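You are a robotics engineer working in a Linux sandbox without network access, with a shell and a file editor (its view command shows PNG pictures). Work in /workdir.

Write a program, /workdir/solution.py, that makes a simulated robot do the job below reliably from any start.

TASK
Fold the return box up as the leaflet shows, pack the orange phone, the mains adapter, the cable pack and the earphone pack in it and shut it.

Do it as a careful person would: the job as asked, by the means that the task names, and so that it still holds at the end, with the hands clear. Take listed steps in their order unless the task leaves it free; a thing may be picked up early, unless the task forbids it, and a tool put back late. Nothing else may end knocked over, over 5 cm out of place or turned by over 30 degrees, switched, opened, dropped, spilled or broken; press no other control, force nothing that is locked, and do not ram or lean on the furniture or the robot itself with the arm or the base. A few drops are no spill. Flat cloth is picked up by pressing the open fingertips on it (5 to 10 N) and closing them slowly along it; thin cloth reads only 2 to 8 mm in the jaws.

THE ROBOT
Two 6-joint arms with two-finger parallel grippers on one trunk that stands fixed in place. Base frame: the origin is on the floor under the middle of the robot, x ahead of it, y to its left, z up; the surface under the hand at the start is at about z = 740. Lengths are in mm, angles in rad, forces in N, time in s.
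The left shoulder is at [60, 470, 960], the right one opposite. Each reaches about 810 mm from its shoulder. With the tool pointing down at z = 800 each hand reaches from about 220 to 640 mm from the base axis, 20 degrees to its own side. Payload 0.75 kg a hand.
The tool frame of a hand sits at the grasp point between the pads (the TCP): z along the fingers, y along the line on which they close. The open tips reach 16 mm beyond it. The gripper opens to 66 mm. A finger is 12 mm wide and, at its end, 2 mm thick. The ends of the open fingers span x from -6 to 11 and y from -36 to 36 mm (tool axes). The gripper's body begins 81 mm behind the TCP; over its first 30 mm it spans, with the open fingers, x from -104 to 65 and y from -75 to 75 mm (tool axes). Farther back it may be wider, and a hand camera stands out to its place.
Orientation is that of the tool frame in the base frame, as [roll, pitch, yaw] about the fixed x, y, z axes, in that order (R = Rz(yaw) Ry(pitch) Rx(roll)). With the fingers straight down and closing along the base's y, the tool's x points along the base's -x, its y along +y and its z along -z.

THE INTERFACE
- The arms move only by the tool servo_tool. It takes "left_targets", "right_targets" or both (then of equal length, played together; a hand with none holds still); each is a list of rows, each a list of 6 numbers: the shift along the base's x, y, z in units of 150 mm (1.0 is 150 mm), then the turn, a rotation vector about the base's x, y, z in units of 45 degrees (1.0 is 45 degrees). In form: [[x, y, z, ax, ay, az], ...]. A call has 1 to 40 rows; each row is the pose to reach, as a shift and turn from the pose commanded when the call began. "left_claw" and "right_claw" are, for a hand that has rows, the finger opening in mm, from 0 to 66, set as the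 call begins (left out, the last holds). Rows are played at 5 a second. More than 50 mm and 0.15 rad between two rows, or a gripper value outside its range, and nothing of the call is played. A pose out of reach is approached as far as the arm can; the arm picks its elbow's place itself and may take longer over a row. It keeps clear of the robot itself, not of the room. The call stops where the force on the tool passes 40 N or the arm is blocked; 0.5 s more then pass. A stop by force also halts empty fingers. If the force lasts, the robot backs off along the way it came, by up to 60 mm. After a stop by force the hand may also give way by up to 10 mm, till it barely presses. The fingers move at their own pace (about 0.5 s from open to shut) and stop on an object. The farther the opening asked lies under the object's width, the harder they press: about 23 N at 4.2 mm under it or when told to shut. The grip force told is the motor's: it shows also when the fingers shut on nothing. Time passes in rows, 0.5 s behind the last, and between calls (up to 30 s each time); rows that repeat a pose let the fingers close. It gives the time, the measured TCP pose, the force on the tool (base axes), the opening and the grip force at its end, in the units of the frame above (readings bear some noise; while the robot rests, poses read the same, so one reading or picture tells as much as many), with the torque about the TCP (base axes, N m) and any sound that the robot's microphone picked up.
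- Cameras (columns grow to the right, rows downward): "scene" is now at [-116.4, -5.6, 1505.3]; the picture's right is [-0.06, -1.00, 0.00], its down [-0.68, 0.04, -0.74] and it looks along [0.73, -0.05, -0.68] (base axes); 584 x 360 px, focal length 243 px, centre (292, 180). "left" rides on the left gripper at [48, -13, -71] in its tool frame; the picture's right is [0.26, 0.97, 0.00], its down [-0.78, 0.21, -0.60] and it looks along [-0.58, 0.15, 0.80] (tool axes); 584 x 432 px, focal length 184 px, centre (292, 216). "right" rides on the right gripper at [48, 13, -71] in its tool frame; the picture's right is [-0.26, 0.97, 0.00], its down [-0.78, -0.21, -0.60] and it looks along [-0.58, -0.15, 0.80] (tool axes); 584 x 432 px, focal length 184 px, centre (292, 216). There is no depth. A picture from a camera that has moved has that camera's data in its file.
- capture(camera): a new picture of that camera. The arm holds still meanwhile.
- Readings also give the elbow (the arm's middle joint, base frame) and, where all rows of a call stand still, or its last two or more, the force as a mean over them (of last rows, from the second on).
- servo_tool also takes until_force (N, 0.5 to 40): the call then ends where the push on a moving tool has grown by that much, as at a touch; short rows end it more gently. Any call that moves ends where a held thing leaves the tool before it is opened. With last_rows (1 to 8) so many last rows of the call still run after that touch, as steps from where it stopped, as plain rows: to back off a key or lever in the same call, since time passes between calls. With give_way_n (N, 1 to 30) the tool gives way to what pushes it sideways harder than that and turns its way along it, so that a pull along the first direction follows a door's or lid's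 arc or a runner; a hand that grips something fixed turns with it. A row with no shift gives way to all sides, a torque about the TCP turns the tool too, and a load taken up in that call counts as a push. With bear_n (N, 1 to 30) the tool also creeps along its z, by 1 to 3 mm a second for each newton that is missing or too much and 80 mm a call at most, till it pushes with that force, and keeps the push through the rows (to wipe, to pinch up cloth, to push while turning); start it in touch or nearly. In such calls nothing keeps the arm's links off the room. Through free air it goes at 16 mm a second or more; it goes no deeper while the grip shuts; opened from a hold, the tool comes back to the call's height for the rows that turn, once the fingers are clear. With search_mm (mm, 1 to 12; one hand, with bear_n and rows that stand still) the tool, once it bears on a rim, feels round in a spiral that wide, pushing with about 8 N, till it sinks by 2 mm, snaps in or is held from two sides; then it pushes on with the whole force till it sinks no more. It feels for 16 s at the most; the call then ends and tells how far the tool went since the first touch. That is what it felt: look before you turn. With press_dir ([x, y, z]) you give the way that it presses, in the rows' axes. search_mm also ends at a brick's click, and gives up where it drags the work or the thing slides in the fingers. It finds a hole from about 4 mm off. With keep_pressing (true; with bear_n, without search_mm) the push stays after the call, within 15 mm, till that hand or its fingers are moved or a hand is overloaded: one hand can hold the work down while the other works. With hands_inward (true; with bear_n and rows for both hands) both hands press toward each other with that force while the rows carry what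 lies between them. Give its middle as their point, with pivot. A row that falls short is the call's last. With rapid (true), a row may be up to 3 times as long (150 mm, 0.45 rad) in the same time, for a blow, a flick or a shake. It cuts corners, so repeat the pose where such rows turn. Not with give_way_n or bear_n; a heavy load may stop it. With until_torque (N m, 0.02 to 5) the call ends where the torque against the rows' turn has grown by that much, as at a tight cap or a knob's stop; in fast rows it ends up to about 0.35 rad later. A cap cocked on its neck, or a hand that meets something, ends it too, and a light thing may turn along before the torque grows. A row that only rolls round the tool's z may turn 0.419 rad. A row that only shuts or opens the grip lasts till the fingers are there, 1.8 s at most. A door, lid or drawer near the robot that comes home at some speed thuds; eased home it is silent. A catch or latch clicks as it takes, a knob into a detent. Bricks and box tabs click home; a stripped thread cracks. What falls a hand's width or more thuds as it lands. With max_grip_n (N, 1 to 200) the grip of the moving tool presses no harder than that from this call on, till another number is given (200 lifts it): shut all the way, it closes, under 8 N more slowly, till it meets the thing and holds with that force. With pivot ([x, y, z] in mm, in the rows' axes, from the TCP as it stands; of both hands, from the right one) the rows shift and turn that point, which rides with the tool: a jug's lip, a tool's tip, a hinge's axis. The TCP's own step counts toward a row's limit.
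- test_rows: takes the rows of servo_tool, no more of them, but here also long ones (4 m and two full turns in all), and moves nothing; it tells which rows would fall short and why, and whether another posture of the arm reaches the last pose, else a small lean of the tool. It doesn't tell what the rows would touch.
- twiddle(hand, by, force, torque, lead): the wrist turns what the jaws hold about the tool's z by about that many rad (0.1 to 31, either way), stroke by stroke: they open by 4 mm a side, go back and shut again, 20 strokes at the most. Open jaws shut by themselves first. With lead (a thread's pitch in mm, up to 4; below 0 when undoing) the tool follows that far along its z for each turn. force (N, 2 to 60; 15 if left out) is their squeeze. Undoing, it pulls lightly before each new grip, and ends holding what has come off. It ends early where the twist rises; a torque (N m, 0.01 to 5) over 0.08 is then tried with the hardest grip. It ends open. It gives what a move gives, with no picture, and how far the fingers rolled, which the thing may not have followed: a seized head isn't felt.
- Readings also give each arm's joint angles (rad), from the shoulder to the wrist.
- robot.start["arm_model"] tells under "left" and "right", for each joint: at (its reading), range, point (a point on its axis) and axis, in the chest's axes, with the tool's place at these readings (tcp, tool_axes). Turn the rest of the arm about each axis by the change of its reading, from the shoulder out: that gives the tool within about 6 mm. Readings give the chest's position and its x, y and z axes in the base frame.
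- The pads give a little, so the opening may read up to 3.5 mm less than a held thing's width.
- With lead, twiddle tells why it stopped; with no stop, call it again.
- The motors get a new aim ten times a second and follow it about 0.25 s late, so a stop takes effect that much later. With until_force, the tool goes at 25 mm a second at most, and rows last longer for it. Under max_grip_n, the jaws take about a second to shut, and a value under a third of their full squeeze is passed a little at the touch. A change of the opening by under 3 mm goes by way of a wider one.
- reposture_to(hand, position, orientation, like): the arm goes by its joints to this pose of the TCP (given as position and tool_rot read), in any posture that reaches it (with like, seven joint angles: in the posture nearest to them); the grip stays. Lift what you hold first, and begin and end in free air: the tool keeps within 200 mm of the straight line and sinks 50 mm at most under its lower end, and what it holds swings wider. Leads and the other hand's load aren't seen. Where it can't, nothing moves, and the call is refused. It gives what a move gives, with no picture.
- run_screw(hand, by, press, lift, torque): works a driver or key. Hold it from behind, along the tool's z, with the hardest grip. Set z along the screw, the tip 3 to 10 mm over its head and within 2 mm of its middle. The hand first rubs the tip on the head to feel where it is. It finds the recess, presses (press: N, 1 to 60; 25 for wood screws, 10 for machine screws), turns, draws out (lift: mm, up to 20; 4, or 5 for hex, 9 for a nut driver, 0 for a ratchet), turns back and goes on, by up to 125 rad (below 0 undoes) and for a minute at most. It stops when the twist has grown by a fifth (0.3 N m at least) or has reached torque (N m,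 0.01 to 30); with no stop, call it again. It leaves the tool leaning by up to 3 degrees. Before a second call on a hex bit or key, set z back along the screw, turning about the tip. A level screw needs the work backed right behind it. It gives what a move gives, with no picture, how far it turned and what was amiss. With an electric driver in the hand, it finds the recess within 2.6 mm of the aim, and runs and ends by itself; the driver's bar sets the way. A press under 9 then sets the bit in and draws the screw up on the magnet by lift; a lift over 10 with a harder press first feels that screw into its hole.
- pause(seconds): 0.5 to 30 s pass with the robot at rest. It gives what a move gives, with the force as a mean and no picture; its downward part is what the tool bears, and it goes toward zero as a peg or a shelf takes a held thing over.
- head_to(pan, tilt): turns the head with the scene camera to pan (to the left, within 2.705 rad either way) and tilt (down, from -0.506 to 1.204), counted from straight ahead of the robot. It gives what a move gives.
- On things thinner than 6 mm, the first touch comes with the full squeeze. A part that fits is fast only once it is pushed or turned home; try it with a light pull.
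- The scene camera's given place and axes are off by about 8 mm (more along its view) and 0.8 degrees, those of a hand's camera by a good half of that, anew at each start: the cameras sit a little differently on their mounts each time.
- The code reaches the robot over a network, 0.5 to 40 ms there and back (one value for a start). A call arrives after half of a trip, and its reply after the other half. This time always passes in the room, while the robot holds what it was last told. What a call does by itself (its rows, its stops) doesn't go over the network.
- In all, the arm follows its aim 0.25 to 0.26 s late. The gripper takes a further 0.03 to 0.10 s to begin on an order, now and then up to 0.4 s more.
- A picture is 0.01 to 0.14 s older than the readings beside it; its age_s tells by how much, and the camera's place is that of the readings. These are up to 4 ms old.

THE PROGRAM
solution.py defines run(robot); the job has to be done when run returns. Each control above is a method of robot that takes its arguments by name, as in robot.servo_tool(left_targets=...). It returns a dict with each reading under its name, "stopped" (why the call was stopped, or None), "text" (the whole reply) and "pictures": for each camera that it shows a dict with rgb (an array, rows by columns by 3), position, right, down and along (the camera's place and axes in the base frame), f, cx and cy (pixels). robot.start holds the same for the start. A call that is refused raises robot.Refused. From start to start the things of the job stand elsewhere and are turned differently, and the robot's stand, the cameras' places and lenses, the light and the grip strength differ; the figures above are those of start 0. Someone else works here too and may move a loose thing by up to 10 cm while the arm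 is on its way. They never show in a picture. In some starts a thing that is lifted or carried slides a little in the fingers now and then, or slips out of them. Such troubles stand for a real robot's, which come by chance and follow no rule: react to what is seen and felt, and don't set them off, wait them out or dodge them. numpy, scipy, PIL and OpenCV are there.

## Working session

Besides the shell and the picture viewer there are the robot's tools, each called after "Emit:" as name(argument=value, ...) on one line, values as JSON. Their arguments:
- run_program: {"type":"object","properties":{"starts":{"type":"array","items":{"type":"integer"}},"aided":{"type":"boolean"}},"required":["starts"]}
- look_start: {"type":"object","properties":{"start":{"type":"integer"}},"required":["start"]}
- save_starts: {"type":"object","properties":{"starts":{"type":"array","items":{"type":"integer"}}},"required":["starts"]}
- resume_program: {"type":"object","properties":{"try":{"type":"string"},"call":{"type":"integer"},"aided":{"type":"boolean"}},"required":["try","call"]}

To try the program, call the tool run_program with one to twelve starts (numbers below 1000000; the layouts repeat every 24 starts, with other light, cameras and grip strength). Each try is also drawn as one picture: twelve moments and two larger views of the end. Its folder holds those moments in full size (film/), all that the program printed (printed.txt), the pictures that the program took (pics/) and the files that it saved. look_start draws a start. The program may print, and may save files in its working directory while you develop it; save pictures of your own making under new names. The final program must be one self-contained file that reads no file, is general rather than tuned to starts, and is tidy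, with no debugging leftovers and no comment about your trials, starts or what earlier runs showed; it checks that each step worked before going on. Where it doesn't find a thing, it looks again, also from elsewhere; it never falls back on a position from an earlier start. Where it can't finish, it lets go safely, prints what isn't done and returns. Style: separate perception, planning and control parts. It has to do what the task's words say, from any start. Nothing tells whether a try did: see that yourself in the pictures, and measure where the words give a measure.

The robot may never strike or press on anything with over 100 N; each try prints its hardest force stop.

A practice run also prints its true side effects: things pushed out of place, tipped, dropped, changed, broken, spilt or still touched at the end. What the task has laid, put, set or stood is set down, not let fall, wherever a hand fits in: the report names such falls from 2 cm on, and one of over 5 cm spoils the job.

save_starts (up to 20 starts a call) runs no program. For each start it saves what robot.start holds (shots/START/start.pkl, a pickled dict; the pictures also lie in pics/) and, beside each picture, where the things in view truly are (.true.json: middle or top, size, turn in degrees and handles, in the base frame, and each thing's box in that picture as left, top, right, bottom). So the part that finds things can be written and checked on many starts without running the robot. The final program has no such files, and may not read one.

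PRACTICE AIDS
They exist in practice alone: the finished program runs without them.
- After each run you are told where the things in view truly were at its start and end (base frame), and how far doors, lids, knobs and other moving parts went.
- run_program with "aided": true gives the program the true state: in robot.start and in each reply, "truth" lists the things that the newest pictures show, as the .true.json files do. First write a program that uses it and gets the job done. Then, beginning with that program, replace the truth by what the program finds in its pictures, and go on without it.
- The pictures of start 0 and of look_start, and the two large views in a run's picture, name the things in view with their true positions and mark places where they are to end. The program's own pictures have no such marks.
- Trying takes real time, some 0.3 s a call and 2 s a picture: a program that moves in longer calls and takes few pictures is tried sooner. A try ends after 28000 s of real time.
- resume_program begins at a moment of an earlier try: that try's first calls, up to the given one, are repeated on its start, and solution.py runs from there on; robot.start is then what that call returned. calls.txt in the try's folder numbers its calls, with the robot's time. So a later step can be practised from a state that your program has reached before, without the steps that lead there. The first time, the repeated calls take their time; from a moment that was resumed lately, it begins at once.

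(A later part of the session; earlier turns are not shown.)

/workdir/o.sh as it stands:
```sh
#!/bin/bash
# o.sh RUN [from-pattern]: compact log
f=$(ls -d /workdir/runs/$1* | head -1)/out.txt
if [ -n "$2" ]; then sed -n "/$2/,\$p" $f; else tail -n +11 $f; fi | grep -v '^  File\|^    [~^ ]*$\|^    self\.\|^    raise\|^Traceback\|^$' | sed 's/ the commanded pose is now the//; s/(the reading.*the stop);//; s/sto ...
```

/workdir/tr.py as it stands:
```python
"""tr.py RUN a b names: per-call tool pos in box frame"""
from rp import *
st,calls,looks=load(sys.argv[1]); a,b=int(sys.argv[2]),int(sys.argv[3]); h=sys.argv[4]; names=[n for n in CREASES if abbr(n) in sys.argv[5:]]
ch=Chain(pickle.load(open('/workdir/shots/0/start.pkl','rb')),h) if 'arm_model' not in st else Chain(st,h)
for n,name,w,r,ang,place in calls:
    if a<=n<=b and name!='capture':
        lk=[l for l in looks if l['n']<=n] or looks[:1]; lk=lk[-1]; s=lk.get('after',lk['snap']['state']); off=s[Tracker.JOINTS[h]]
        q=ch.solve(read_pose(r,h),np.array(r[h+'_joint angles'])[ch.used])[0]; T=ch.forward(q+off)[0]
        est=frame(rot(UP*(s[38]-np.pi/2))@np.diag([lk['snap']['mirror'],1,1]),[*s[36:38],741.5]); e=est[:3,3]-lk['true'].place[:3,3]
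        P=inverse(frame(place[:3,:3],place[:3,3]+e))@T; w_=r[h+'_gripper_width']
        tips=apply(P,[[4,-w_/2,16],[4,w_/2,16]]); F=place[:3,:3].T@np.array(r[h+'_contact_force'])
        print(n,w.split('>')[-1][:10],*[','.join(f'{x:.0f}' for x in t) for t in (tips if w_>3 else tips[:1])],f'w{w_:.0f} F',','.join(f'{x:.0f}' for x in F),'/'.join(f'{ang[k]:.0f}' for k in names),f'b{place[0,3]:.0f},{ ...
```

Emit:
run_program(starts=[0,9,14], aided=true)

```text
start 0: the program ran to its end; ended at 535 s after 377 calls; force stops 0; side effects: none; picture: runs/074_start0/film.png
truly, at the start (base frame, mm): return box middle [408.0, 26.0, 741.0], turned 165.0 degrees; orange phone middle [404.0, 377.0, 748.0], turned 114.0 degrees; return box inside top [408.0, 24.0, 743.0], turned 165.0 degrees; mains adapter middle [635.0, 276.0, 751.0], turned 11.0 degrees; cable pack middle [383.0, -351.0, 750.0], turned -24.0 degrees; earphone pack middle [629.0, -350.0, 749.0], turned 174.0 degrees; return box right front ear middle [314.0, 154.0, 741.0], turned to -0.0 degrees (shut 90.0, open 0.0); return box right side middle [288.0, 57.0, 741.0], turned to 0.0 degrees (shut 90.0, open 0.0); return box front wall middle [433.0, 122.0, 741.0], turned to -0.0 degrees (shut 90.0, open 0.0); return box wall top middle [440.0, 149.0, 741.0], turned to -0.0 degrees (shut 90.0, open 0.0); return box inner wall middle [447.0, 175.0, 741.0], turned to -0.0 degrees (shut 90.0, open 0.0); return box lid middle [359.0, -160.0, 741.0], turned to -0.0 degrees (shut 90.0, open 0.0); return box right lid wing middle [249.0, -134.0, 741.0], turned to 0.0 degrees (shut 90.0, open 0.0); return box lid flap middle [337.0, -246.0, 741.0], turned to 0.0 degrees (shut 90.0,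 open 0.0); return box right back ear middle [264.0, -38.0, 741.0], turned to 0.0 degrees (shut 90.0, open 0.0); return box back wall middle [383.0, -70.0, 741.0], turned to -0.0 degrees (shut 90.0, open 0.0)
truly, at the end (base frame, mm): return box middle [432.0, -15.0, 742.0], turned 177.0 degrees; orange phone middle [404.0, 377.0, 748.0], turned 114.0 degrees; return box inside top [431.0, -17.0, 743.0], turned 177.0 degrees; mains adapter middle [635.0, 276.0, 751.0], turned 11.0 degrees; cable pack middle [335.0, -375.0, 750.0], turned -24.0 degrees; earphone pack middle [629.0, -350.0, 749.0], turned 174.0 degrees; return box lid flap middle [417.0, -296.0, 742.0], turned to 0.2 degrees (shut 90.0, open 0.0); return box right lid wing middle [309.0, -204.0, 742.0], turned to 0.1 degrees (shut 90.0, open 0.0); return box lid middle [422.0, -207.0, 742.0], turned to -0.0 degrees (shut 90.0, open 0.0); return box left lid wing middle [534.0, -216.0, 742.0], turned to 0.2 degrees (shut 90.0, open 0.0); return box back wall middle [426.0, -114.0, 742.0], turned to 0.0 degrees (shut 90.0, open 0.0); return box wall top middle [437.0, 92.0, 783.0], turned to 8.7 degrees (shut 90.0, open 0.0); return box right back ear middle [356.0, -81.0, 767.0], turned to 91.7 degrees (shut 90.0, open 0.0); return box inner wall middle [436.0, 77.0, 804.0], turned to 71.9 degrees (shut 90.0, open 0.0); return box left back ear middle [502.0, -89.0, 769.0], turned to 90.2 degrees (shut 90.0, open 0.0)
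truly, parts that move: return box right front ear turns from 90 (shut) to 0 (open) degrees: -0 at the start, -58.4 to 151.7 on the way, 87.5 at the end; return box right side turns from 90 (shut) to 0 (open) degrees: 0 at the start, 0 to 154.8 on the way, 88.3 at the end; return box front wall turns from 90 (shut) to 0 (open) degrees: -0 at the start, -0.2 to 91.4 on the way, 51.2 at the end; return box wall top turns from 90 (shut) to 0 (open) degrees: -0 at the start, -0 to 23.9 on the way, 8.7 at the end; return box inner wall turns from 90 (shut) to 0 (open) degrees: -0 at the start, -0 to 125.5 on the way, 71.9 at the end; return box lid turns from 90 (shut) to 0 (open) degrees: -0 at the start, -0.3 to 0.2 on the way, -0 at the end; return box right lid wing turns from 90 (shut) to 0 (open) degrees: 0 at the start, 0 to 0.1 on the way, 0.1 at the end; return box lid flap turns from 90 (shut) to 0 (open) degrees: 0 at the start, 0 to 0.3 on the way, 0.2 at the end

start 9: the program ran to its end; ended at 586 s after 414 calls; force stops 0; side effects: none; picture: runs/074_start9/film.png
truly, at the start (base frame, mm): return box middle [463.0, -105.0, 741.0], turned 2.0 degrees; orange phone middle [497.0, 301.0, 748.0], turned 38.0 degrees; return box inside top [463.0, -103.0, 743.0], turned 2.0 degrees; mains adapter middle [315.0, 342.0, 751.0], turned 132.0 degrees; cable pack middle [650.0, -376.0, 750.0], turned 33.0 degrees; earphone pack middle [321.0, -376.0, 749.0], turned -45.0 degrees; return box left lid wing middle [343.0, 87.0, 741.0], turned to 0.0 degrees (shut 90.0, open 0.0); return box left back ear middle [336.0, -11.0, 741.0], turned to 0.0 degrees (shut 90.0, open 0.0); return box lid middle [456.0, 88.0, 741.0], turned to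 0.0 degrees (shut 90.0, open 0.0); return box lid flap middle [453.0, 177.0, 741.0], turned to 0.0 degrees (shut 90.0, open 0.0); return box back wall middle [460.0, -6.0, 741.0], turned to -0.0 degrees (shut 90.0, open 0.0); return box left side middle [340.0, -109.0, 741.0], turned to 0.0 degrees (shut 90.0, open 0.0); return box left front ear middle [343.0, -209.0, 741.0], turned to -0.0 degrees (shut 90.0, open 0.0); return box right lid wing middle [569.0, 95.0, 741.0], turned to 0.0 degrees (shut 90.0, open 0.0); return box wall top middle [468.0, -231.0, 741.0], turned to -0.0 degrees (shut 90.0, open 0.0); return box front wall middle [467.0, -203.0, 741.0], turned to -0.0 degrees (shut 90.0, open 0.0)
truly, at the end (base frame, mm): return box middle [385.0, 2.0, 741.0], turned -1.0 degrees; return box inside top [385.0, 4.0, 743.0], turned -1.0 degrees; cable pack middle [650.0, -376.0, 750.0], turned 33.0 degrees; earphone pack middle [321.0, -376.0, 749.0], turned -45.0 degrees; return box lid middle [387.0, 195.0, 742.0], turned to -0.0 degrees (shut 90.0, open 0.0); return box right lid wing middle [500.0, 197.0, 742.0], turned to 0.1 degrees (shut 90.0, open 0.0); return box back wall middle [386.0, 101.0, 742.0], turned to 0.0 degrees (shut 90.0, open 0.0); return box left back ear middle [314.0, 73.0, 766.0], turned to 91.7 degrees (shut 90.0, open 0.0); return box wall top middle [384.0, -69.0, 791.0], turned to 80.2 degrees (shut 90.0, open 0.0); return box left front ear middle [314.0, -68.0, 766.0], turned to 89.6 degrees (shut 90.0, open 0.0); return box front wall middle [384.0, -72.0, 766.0], turned to 89.5 degrees (shut 90.0, open 0.0); return box inner wall middle [384.0, -65.0, 768.0], turned to 98.8 degrees (shut 90.0, open 0.0); return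 box right back ear middle [458.0, 72.0, 767.0], turned to 90.1 degrees (shut 90.0, open 0.0)
truly, parts that move: return box left lid wing turns from 90 (shut) to 0 (open) degrees: 0 at the start, 0 to 0.2 on the way, 0.2 at the end; return box left back ear turns from 90 (shut) to 0 (open) degrees: 0 at the start, -58.5 to 159 on the way, 91.7 at the end; return box lid turns from 90 (shut) to 0 (open) degrees: 0 at the start, -0.2 to 0.4 on the way, -0 at the end; return box lid flap turns from 90 (shut) to 0 (open) degrees: 0 at the start, 0 to 0.2 on the way, 0.2 at the end; return box back wall turns from 90 (shut) to 0 (open) degrees: -0 at the start, -0.5 to 0.9 on the way, 0 at the end; return box left side turns from 90 (shut) to 0 (open) degrees: 0 at the start, 0 to 154.8 on the way, 89.9 at the end; return box left front ear turns from 90 (shut) to 0 (open) degrees: -0 at the start, -58.5 to 148.7 on the way, 89.6 at the end; return box right lid wing turns from 90 (shut) to 0 (open) degrees: 0 at the start, 0 to 0.2 on the way, 0.1 at the end

start 14: the program ran to its end; ended at 340 s after 229 calls; force stops 1, the hardest at 40 N; side effects: none; picture: runs/074_start14/film.png
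truly, at the start (base frame, mm): return box middle [466.0, 14.0, 741.0], turned 176.0 degrees; orange phone middle [505.0, 328.0, 748.0], turned -56.0 degrees; return box inside top [466.0, 12.0, 743.0], turned 176.0 degrees; mains adapter middle [366.0, 284.0, 751.0], turned -82.0 degrees; cable pack middle [621.0, -261.0, 750.0], turned -107.0 degrees; earphone pack middle [500.0, -359.0, 749.0], turned 30.0 degrees; return box right front ear middle [349.0, 122.0, 741.0], turned to -0.0 degrees (shut 90.0, open 0.0); return box right back ear middle [336.0, -76.0, 741.0], turned to 0.0 degrees (shut 90.0, open 0.0); return box right side middle [342.0, 22.0, 741.0], turned to 0.0 degrees (shut 90.0, open 0.0); return box right lid wing middle [340.0, -173.0, 741.0], turned to 0.0 degrees (shut 90.0, open 0.0); return box front wall middle [472.0, 113.0, 741.0], turned to -0.0 degrees (shut 90.0, open 0.0); return box wall top middle [474.0, 141.0, 741.0], turned to -0.0 degrees (shut 90.0, open 0.0); return box back wall middle [459.0, -84.0, 741.0], turned to -0.0 degrees (shut 90.0, open 0.0); return box inner wall middle [476.0, 168.0, 741.0], turned to -0.0 degrees (shut 90.0, open 0.0); return box lid middle [453.0, -178.0, 741.0], turned to 0.0 degrees (shut 90.0, open 0.0); return box lid flap middle [447.0, -267.0, 741.0], turned to 0.0 degrees (shut 90.0, open 0.0)
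truly, at the end (base frame, mm): return box middle [437.0, 20.0, 742.0], turned -172.0 degrees; return box inside top [437.0, 18.0, 743.0], turned -172.0 degrees; earphone pack middle [500.0, -359.0, 749.0], turned 30.0 degrees; return box lid flap middle [478.0, -259.0, 742.0], turned to 0.2 degrees (shut 90.0, open 0.0); return box right lid wing middle [353.0, -190.0, 742.0], turned to 0.1 degrees (shut 90.0, open 0.0); return box lid middle [465.0, -170.0, 741.0], turned to 0.0 degrees (shut 90.0, open 0.0); return box right back ear middle [355.0, -91.0, 766.0], turned to 4.1 degrees (shut 90.0, open 0.0); return box back wall middle [451.0, -78.0, 742.0], turned to 0.0 degrees (shut 90.0, open 0.0)
truly, parts that move: return box right front ear turns from 90 (shut) to 0 (open) degrees: -0 at the start, -66.9 to 0.2 on the way, -32.7 at the end; return box right back ear turns from 90 (shut) to 0 (open) degrees: 0 at the start, -66.8 to 30.7 on the way, 4.1 at the end; return box right side turns from 90 (shut) to 0 (open) degrees: 0 at the start, 0 to 157.4 on the way, 89.8 at the end; return box right lid wing turns from 90 (shut) to 0 (open) degrees: 0 at the start, 0 to 0.1 on the way, 0.1 at the end; return box front wall turns from 90 (shut) to 0 (open) degrees: -0 at the start, -0.1 to 1.7 on the way, -0 at the end; return box wall top turns from 90 (shut) to 0 (open) degrees: -0 at the start, -0 to 0.5 on the way, 0.5 at the end; return box back wall turns from 90 (shut) to 0 (open) degrees: -0 at the start, -7 to 0.2 on the way, 0 at the end; return box inner wall turns from 90 (shut) to 0 (open) degrees: -0 at the start, -0 to -0 on the way, 0 at the end
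```

```bash
cd /workdir; for r in $(ls runs | sort | tail -3); do echo "## $r"; ./o.sh $r "== place_blank" | grep -v '^- \|[0-9] swing_ear$' | sed 's/ e-\?[0-9]*,-\?[0-9]*,-\?[0-9.]* / /' ; done
```

```text
## 074_start0
== place_blank call 59 clock 86 [417 -0 178.8] 
  73l 100/0.94 lift_edge
  91l 95/0.93 NS9:10 lift_edge
  98l 102/0.92 NS89:90 NFE-28:-14~8 NBE-28:-27 fold_edge
  103s 251/0.98 
  118r 53/0.96 lift_edge
  134r 57/0.98 FS14:13 lift_edge
  141r 95/0.92 FS83:83 FFE-8:-9 FBE-8:-8 fold_edge
  146s 257/0.97 
== fold_sides call 146 clock 224 [422 -5 178.0] NS88? NFE-28 NBE-28 FS83? FFE-8? FBE-8?
  194s 265/0.98 
  242l 74/0.96 NS90:89 square_side
  !! fold in the front ears: the left hand cannot reach [549.  23. 796.]
  251s 264/0.98 
== fold_ears call 251 clock 380 [426 -7 177.8] NS90? NFE88? NBE92? FS75? FFE86? FBE90?
  265l 26/1.00 lift_edge
  282l 28/0.96 FW11:8 WT6:20~3 IW17:6~3 lift_edge
  304l 86/1.00 FW50:48 WT7:20~3 IW17:6 fold_front
  !330 STOP row 1 (left hand): the held thing left the tool;  fold_front>lock_front
  !334 STOP row 1 (left hand): the held thing left the tool;  fold_front>lock_front
  !338 STOP row 1 (left hand): the held thing left the tool;  fold_front>lock_front
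  !! lock the front wall: the inner wall does not come in
  354s 255/0.95 FW52?:47 WT9:44~5 IW72?:35~25 FS84?:81 
  368l 73/1.00 WT9:40~4 IW72:35~25 fold_front
  !! lock the front wall: the front wall is not seen to rise
  376s 287/0.98 WT9:38~3 IW72?:47 FS84?:87 
              self.folder.fold_front, 2)
    return _step(s,task,done,w,*a,**k)
job.Unfinished: could not lock the front wall
END [432 -15 176.9] FW51? WT9 IW72? NS88? NFE88? NBE92 FS84? FFE86? FBE90? ora[  49. -390.    6.] mai[-187. -302.   10.] cab[ 77. 365.   8.] ear[-215.  324.    8.]
## 074_start14
== place_blank call 42 clock 65 [393 1 180.3] 
  56l 91/1.00 lift_edge
  77l 76/1.00 NS49:52 lift_edge
  85l 100/0.99 NS90:92 NFE-33:-14~8 NBE-33:-14~8 fold_edge
  90s 222/0.99 NFE-33:-14~8 NBE-33:-28 
  103r 55/0.95 NFE-33:-14~8 NBE-33:-28 lift_edge
  118r 57/0.98 NFE-33:-14~8 NBE-33:-28 FS14:13 lift_edge
  125r 65/1.00 NS90:95 NFE-33:-14~8 NBE-33:-28 FS84:84 FFE-10:-14~8 FBE-10:-10 fold_edge
  130s 231/0.97 NS90?:95 NFE-33:-14~8 FFE-10?:-14 
== fold_sides call 130 clock 203 [397 1 179.6] NS90? NFE-33 NBE-33 FS84? FFE-10? FBE-10?
  !146 OOR oached as far as the arm can: row 5 (row 5: the arm would meet the robot's body; short by 12.0 mm and 0.0 rad) fold_back_ears>swing_ear
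  !147 OOR roached as far as the arm can: row 1 (row 1: the arm would meet the robot's body; short by 4.0 mm and 0.0 rad) fold_back_ears>swing_ear
  !152 STOP row 3 (right hand): the force on the tool passed its limit at 40 N (the reading fold_back_ears>swing_ear
  !! fold in the back ears: row 3 (right hand): the force on the tool passed its limit at 40 N  measured one
  160s 256/0.97 NBE4:92~20 FS84?:89 FFE-10?:-15 
  !! fold in the back ears: the right hand cannot reach [578. -73. 811.]
  184s 253/0.98 NBE4:95 FFE-10?:-14 
  !! fold in the back ears: the right hand cannot reach [584. -72. 810.]
  207s 252/0.98 NBE4:93 
  !! fold in the back ears: the right hand cannot reach [586. -74. 810.]
  228s 252/0.98 NBE4:93 
    return _step(s,task,done,w,*a,**k)
job.Unfinished: could not fold in the back ears
END [437 20 188.4] NS90? NFE-33 NBE4 FS84? FFE-10? FBE-10? ora[-112. -295.    6.] mai[  32. -272.   10.] cab[-141.  305.    8.] ear[ -7. 384.   8.]
## 074_start9
== place_blank call 71 clock 110 [394 -13 359.9] 
  85r 97/0.95 lift_edge
  106r 78/0.99 NS50:50 lift_edge
  114r 116/0.95 NS89:91 NFE-28:-14~8 NBE-28:-28 fold_edge
  119s 256/0.97 
  135l 55/0.93 lift_edge
  151l 56/0.93 FS15:8 lift_edge
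  167l 55/0.96 FS46:45 lift_edge
  175l 79/0.99 FS84:84 FFE-10:-14~8 FBE-10:-9 fold_edge
  180s 262/0.98 
== fold_sides call 180 clock 274 [400 -15 1.3] NS88? NFE-28 NBE-28? FS84? FFE-10? FBE-10?
  183r 136/0.93 drag_blank
  196s 264/0.97 
  246s 266/0.98 FBE90?:94 
  296r 86/0.99 NS90:89 square_side
  302r 86/0.95 FS85:84 square_side
  307s 261/0.99 
== fold_ears call 307 clock 456 [382 3 359.1] NS90? NFE85? NBE92? FS85? FFE86? FBE90?
  321r 27/1.00 lift_edge
  339r 28/0.96 FW3:2 WT19:26~3 IW12:6~3 lift_edge
  362r 123/0.95 FW49:50 WT19:25 IW13:6 FBE90:86 fold_front
  !396 STOP row 1 (right hand): the held thing left the tool; fold_front>lock_front
  !397 STOP row 1 (right hand): the held thing left the tool; fold_front>lock_front
  !402 STOP row 1 (right hand): the held thing left the tool; fold_front>lock_front
  !408 heard click, click fold_front>lock_front
  413s 330/0.87 FW90?:87 WT80:92 IW99?:92 NFE90?:89 FS89?:94 FFE90?:89 FBE90?:86 
== fold_front call 413 clock 584 [385 3 359.5] FW90? WT80 IW99? NS90? NFE90? NBE92 FS89? FFE90? FBE90?
END [385 3 359.5] FW90? WT80 IW99? NS90? NFE90? NBE92 FS89? FFE90? FBE90? ora[-104.  386.    6.] mai[ 26. 417.  10.] cab[-268. -377.    8.] ear[  61. -379.    8.]
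```

```bash
cd /workdir && sed -i "s/if abbr(n) in sys.argv\[5:\]\]/if abbr(n) in sys.argv[5:] and n!='far wing' or n in sys.argv[5:]]/" tr.py; python tr.py 074_start0 274 281 left FW WT IW | cut -d' ' -f1,3-; python tr.py 074_start0 306 332 left FW WT IW NS NFE | cut -d' ' -f1,3-8; echo;  python tr.py 074_start9 364 401 right FW WT IW NS NFE | cut -d' ' -f1,3-8
```

```text
274 -7,-136,12 -5,-175,7 w39 F 2,-19,-8 3/2/1 b426,-10
275 -7,-134,22 -6,-173,17 w39 F 3,-20,-4 3/8/8 b426,-10
276 -7,-127,34 -6,-165,29 w39 F 3,-16,-2 -0/16/22 b426,-10
277 -1,-118,42 -1,-138,38 w20 F 1,-8,-5 14/18/37 b426,-10
278 -1,-123,45 w3 F 3,-8,0 26/18/36 b426,-10
279 -1,-122,46 w3 F 1,-7,-3 28/18/35 b426,-10
280 2,-86,53 3,-150,41 w66 F 4,-5,-4 20/10/22 b426,-10
281 -3,-120,46 -3,-185,37 w66 F -10,9,-3 11/6/17 b426,-10
306 0,-131,112 0,-177,89 w52 F -2,2,3 50/7/17/89/88
307 0,-131,80 0,-177,58 w52 F -3,2,4 50/7/17/89/88
308 0,-121,75 -0,-168,53 w52 F 9,-7,3 52/7/17/89/88
309 1,-110,80 1,-157,57 w52 F 11,-7,1 59/7/17/89/88
310 1,-106,82 1,-152,59 w52 F 11,-7,2 62/7/17/89/88
311 0,-99,84 0,-146,61 w52 F 10,-7,1 67/7/17/89/88
312 0,-92,85 0,-138,62 w52 F 11,-9,2 71/7/17/89/88
313 -1,-83,85 -1,-130,62 w52 F 11,-9,2 77/8/18/89/89
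314 -1,-76,86 -1,-123,63 w52 F 12,-9,1 81/8/18/89/89
315 -1,-69,85 -1,-116,62 w52 F 10,-9,2 86/9/18/89/89
316 -1,-61,83 -1,-108,61 w52 F 10,-10,3 89/10/20/89/90
317 -1,-55,80 -1,-102,58 w52 F 11,-11,3 90/13/26/89/90
318 -1,-51,77 -2,-97,55 w52 F 11,-11,4 91/17/31/89/94
319 -2,-48,75 -2,-94,52 w52 F 11,-13,6 91/18/35/88/103
320 -1,-45,71 -2,-91,49 w51 F 12,-15,6 91/19/41/88/111
321 -1,-43,68 -2,-90,46 w51 F 11,-15,8 91/19/48/88/112
322 -2,-39,64 -3,-85,42 w52 F 7,-10,7 91/20/55/88/112
323 -2,-37,61 -2,-83,39 w52 F 4,-9,7 91/20/60/88/110
324 -1,-37,54 -1,-80,33 w48 F 7,-9,8 91/21/73/88/104
325 -1,-37,51 -1,-81,32 w48 F 7,-10,9 91/20/78/88/104
326 1,-35,45 1,-77,30 w44 F 7,-10,8 91/19/88/88/98
327 1,-36,42 1,-78,29 w44 F 7,-10,8 91/19/92/88/97
328 1,-38,38 1,-77,28 w41 F 7,-8,8 90/19/99/88/90
329 2,-38,35 2,-78,26 w41 F 10,-9,8 90/19/103/88/90
330 4,-36,31 3,-79,24 w43 F -3,5,1 88/17/109/88/90
331 4,-40,25 4,-77,19 w37 F 6,-4,8 90/20/116/88/90
332 5,-41,24 4,-78,19 w37 F 10,-5,4 90/20/117/88/90

364 -0,-174,90 -0,-127,112 w52 F -3,2,4 49/19/13/88/85
365 -1,-173,60 -1,-127,82 w52 F -3,2,4 49/19/13/88/85
366 1,-164,54 1,-117,77 w52 F 8,-7,3 50/19/13/88/85
367 1,-153,58 1,-106,81 w52 F 9,-7,2 57/19/13/87/86
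368 -1,-147,61 -1,-101,84 w52 F 9,-8,2 61/19/13/87/86
369 -0,-142,62 -0,-96,85 w52 F 9,-9,2 64/19/13/87/87
370 -0,-135,62 -0,-89,85 w52 F 9,-10,1 69/20/13/87/87
371 1,-127,63 1,-80,86 w52 F 10,-10,2 74/20/13/87/88
372 0,-119,62 0,-73,85 w52 F 10,-10,2 78/22/14/87/88
373 -0,-112,61 -0,-65,84 w52 F 11,-10,2 83/23/14/87/89
374 -0,-105,59 -0,-59,82 w52 F 10,-10,2 87/24/15/87/89
375 -1,-98,57 -0,-52,80 w52 F 11,-10,3 90/25/16/87/90
376 -1,-94,54 -1,-48,76 w52 F 11,-11,4 90/30/19/87/90
377 -1,-92,51 -1,-46,74 w52 F 10,-12,4 90/33/21/87/90
378 -1,-89,47 -1,-43,70 w52 F 9,-12,6 91/38/24/87/90
379 -1,-87,43 -1,-41,66 w52 F 9,-11,6 91/43/27/87/91
380 -1,-85,39 -1,-39,62 w52 F 9,-11,7 91/49/28/87/91
381 -1,-84,34 -1,-38,57 w52 F 9,-10,8 91/56/28/88/91
382 -1,-79,33 -1,-36,53 w48 F 10,-10,7 91/63/27/88/92
383 -1,-80,31 -1,-36,50 w48 F 10,-11,6 91/67/28/88/92
384 -2,-77,30 -1,-36,46 w44 F 10,-11,6 91/73/28/88/92
385 -1,-79,28 -1,-37,41 w44 F 9,-9,5 90/80/28/88/92
386 -2,-78,26 -1,-39,37 w40 F 8,-10,7 89/88/28/89/91
387 -1,-79,26 -1,-40,35 w41 F 8,-10,4 89/92/27/90/90
388 -1,-77,26 -1,-42,33 w36 F 9,-10,5 88/97/28/90/90
389 -1,-79,25 -1,-43,31 w36 F 7,-9,5 88/97/31/90/90
390 -1,-78,26 -1,-45,29 w33 F 6,-8,6 88/97/36/90/90
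391 0,-77,23 1,-49,24 w28 F 8,-10,7 88/98/46/90/90
392 -0,-77,23 -0,-45,22 w32 F 12,-13,4 88/97/44/90/90
393 -1,-77,20 -1,-45,18 w33 F 8,-9,8 88/97/47/90/90
394 -1,-78,12 -1,-46,11 w32 F 9,-9,6 88/97/54/90/90
395 -2,-77,8 -1,-45,6 w32 F 4,-6,4 89/97/55/90/90
396 -2,-77,3 -1,-49,2 w28 F 4,-6,0 88/89/68/90/90
397 -2,-77,3 -1,-50,1 w27 F 3,-5,0 89/90/68/90/90
398 -2,-77,3 -1,-50,1 w27 F -1,-1,5 89/90/68/90/90
399 -2,-77,3 -1,-53,1 w24 F -11,15,-5 89/89/74/90/90
400 -2,-76,3 -2,-56,1 w20 F -11,16,-5 89/81/86/90/90
401 -1,-76,3 -1,-60,2 w16 F -3,6,-8 89/73/99/90/90
```

```bash
cd /workdir && ls && wc -l src/*.py && cat solution.py && cat devrun.py 2>/dev/null || cat src/devrun.py
```

```text
boxposes.pkl
cal.pkl
cal1.py
cal2.py
dry.py
ident.py
ident2.py
ident3.py
ident4.py
last.sh
lg.py
lt.py
o.sh
old_solution.py
pics
ra.py
rp.py
runs
shots
show.py
solution.py
src
src_old
src_old2
start0
t1.py
t2.py
t3.py
tcal.py
tcv.py
tf.py
tflex.py
ti0.py
ti1.py
ti2.py
ti3.py
tr.py
tv.py
v
    99 src/blank.py
    23 src/clash.py
   229 src/ctl.py
    32 src/dev.py
    42 src/devjob.py
    72 src/devrun.py
    27 src/exp1.py
    92 src/eyes.py
   302 src/folder.py
   147 src/hands.py
   157 src/job.py
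   151 src/kin.py
   165 src/layout.py
    53 src/model0.py
    33 src/opt.py
   107 src/packer.py
   193 src/plan.py
    22 src/plot.py
    24 src/rec.py
   441 src/see.py
   158 src/things.py
  2569 total
import sys; sys.path.insert(0,'/workdir/src')
import devrun
run=devrun.make('fold_front')
from devjob import *
import job as J, eyes as E, things, copy, traceback
np.set_printoptions(precision=1,suppress=True,linewidth=250)
class Log:
    def __init__(s,robot): s.r=robot; s.start=robot.start; s.Refused=robot.Refused; s.n=0; s.B=TrueBox(); s.B.update(robot.start); s.calls=[]; s.looks=[]; s.clock=0; s.last=robot.start
    def __getattr__(s,name):
        f=getattr(s.r,name)
        def call(**kw):
            r=f(**kw); s.n+=1; s.B.update(r); s.clock=r.get('clock',s.clock); s.last=r
            s.calls.append((s.n,name,where(),{k:v for k,v in r.items() if k not in('pictures','text','truth')},dict(s.B.angles),s.B.place))
            if r.get('stopped'): say(f'  !{s.n} STOP',r['stopped'][:90],where())
            if r.get('heard'): say(f'  !{s.n} heard',r['heard'],where())
            if 'out of reach' in r.get('text',''): say(f'  !{s.n} OOR',[x for x in r['text'].split('\n') if 'out of reach' in x][0][-110:],where())
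            return r
        return call
def where(): return '>'.join([f.name for f in traceback.extract_stack() if f.filename.endswith(('folder.py','packer.py'))][-2:])
L=None
def diff(box):
    B=L.B
    if B.place is None: return ''
    d=box.place[:2,3]-B.place[:2,3]; a=np.degrees(np.cross(B.place[:3,1],box.place[:3,1])[2]); out=[f'e{d[0]:.0f},{d[1]:.0f},{a:.1f}']
    for n,v in box.angles.items():
        t=B.angles[n]; sp=box.spread(n)
        if abs(v-t)>3.5 or sp>box.KNOWN or abs(t-SHOWN.get(n,0))>2.5: out.append(f"{abbr(n)}{t:.0f}{'' if n in B.seen else '?'}:{v:.0f}"+(f'~{sp:.0f}' if sp>3 else '')); SHOWN[n]=t
    return ' '.join(out)
SHOWN={}
_take,_follow,_search,_step,_held=E.Eyes.take,E.Eyes.follow_box,E.Eyes.search,J.Job.step,E.Eyes.see_held
def take(s,camera):
    b=s.box; snap=dict(mounts=b.mounts,edge=b.outline.table_edge,state=b.state.copy(),doubt=b.doubt.copy(),mirror=b.mirror,greys=dict(b.greys),fits=dict(b.finger_fits),items=dict(s.items),arms={h:(a.q,a.offsets,a.opening,a.free) for h,a in s.arms.arm.items()})
    v=_take(s,camera); p=dict(L.last['pictures'][camera]); p['rgb']=cv2.imencode('.png',p['rgb'])[1]
    L.looks.append(dict(n=L.n,camera=camera,snap=snap,pic=p,true=copy.deepcopy(L.B),where=where())); return v
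def follow(s,view,shift):
    s.box.note=None; r=_follow(s,view,shift); L.looks[-1].update(shift=shift,after=s.box.state.copy()); f=s.box.fit
    say(f"  {L.n}{view.camera[0]} {f.count}/{f.share:.2f}{ {True:'',False:' FAIL',None:' none'}[r]}",diff(s.box),where().split('>')[-1]); return r
def ierr(name,P):
    t=L.B.items.get(name)
    if not t or P is None: return str(P is not None)
    yaw=np.radians(t['yaw']+90*(t['size'][1]>t['size'][0])); a=(np.degrees(heading(P[:3,0])-yaw)+90)%180-90; d=P[:2,3]-t['centre'][:2]
    return f"{t['centre']} t{t['tilt']} e{d[0]:.0f},{d[1]:.0f},{a:.0f}".replace('.0','')
def search(s,view,name,within=True):
    r=_search(s,view,name,within); t=L.B.items.get(name)
    if view.camera!='scene' or not r or (t and np.linalg.norm(s.items[name][:2,3]-t['centre'][:2])>18): say('    item',name[:5],view.camera[0],ierr(name,s.items[name]) if r else 'NOT FOUND',getattr(view,'note',''))
    return r
def held(s,hand,name,pose):
    r=_held(s,hand,name,pose); say('    held',name[:5],'guess',ierr(name,pose),f'z{pose[2,3]+ITEMS[name][2]/2:.0f} seen',ierr(name,r)); return r
def step(s,task,done,work,*a,**k):
    def w(): say(f'- {task} @{L.n}'); work()
    return _step(s,task,done,w,*a,**k)
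E.Eyes.take,E.Eyes.follow_box,E.Eyes.search,J.Job.step,E.Eyes.see_held=take,follow,search,step,held
import hands as H; J.print=H.print=lambda *a: say('  !!',*a)
def attach(job,r): job.arms.robot=job.eyes.robot=r
def make(last=None,extra=None):
    def run(robot):
        global L
        L=Log(robot); stages=list(J.Job.STAGES); first=0; SHOWN.clear()
        if os.path.exists('/workdir/from.txt'):
            r,name=open('/workdir/from.txt').read().split()
            job,L.n,L.B=pickle.load(open(glob.glob('/workdir/runs/'+r+'*')[0]+f'/{name}.snap','rb')); attach(job,L); first=stages.index(name)+1
        else: job=J.Job(L)
        try:
            for name in stages[first:stages.index(last)+1 if last else None]:
                getattr(job,name)()
                if name=='get_ready': say('edge',round(job.layout.edge),'home',job.layout.home[0,3],'lid',job.layout.lid[0,3])
                say('==',name,'call',L.n,f'clock {L.clock:.0f}',L.B if L.B.place is not None else '')
                attach(job,None); pickle.dump((job,L.n,L.B),open(f'{name}.snap','wb')); attach(job,L)
            if extra: extra(job,L)
        except Exception: say(traceback.format_exc(-3))
        finally:
            if L.B.place is not None: say('END',L.B,*[f"{n[:3]}{apply(inverse(L.B.place),t['centre']).round()}" for n,t in L.B.items.items() if n in ITEMS])
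            st={k:v for k,v in robot.start.items()}; pickle.dump((st,L.calls,L.looks),open('log.pkl','wb'))
            if 'truth' in robot.start and 'dry' not in os.getcwd(): robot.head_to(pan=2.0,tilt=-0.5)
    return run
```

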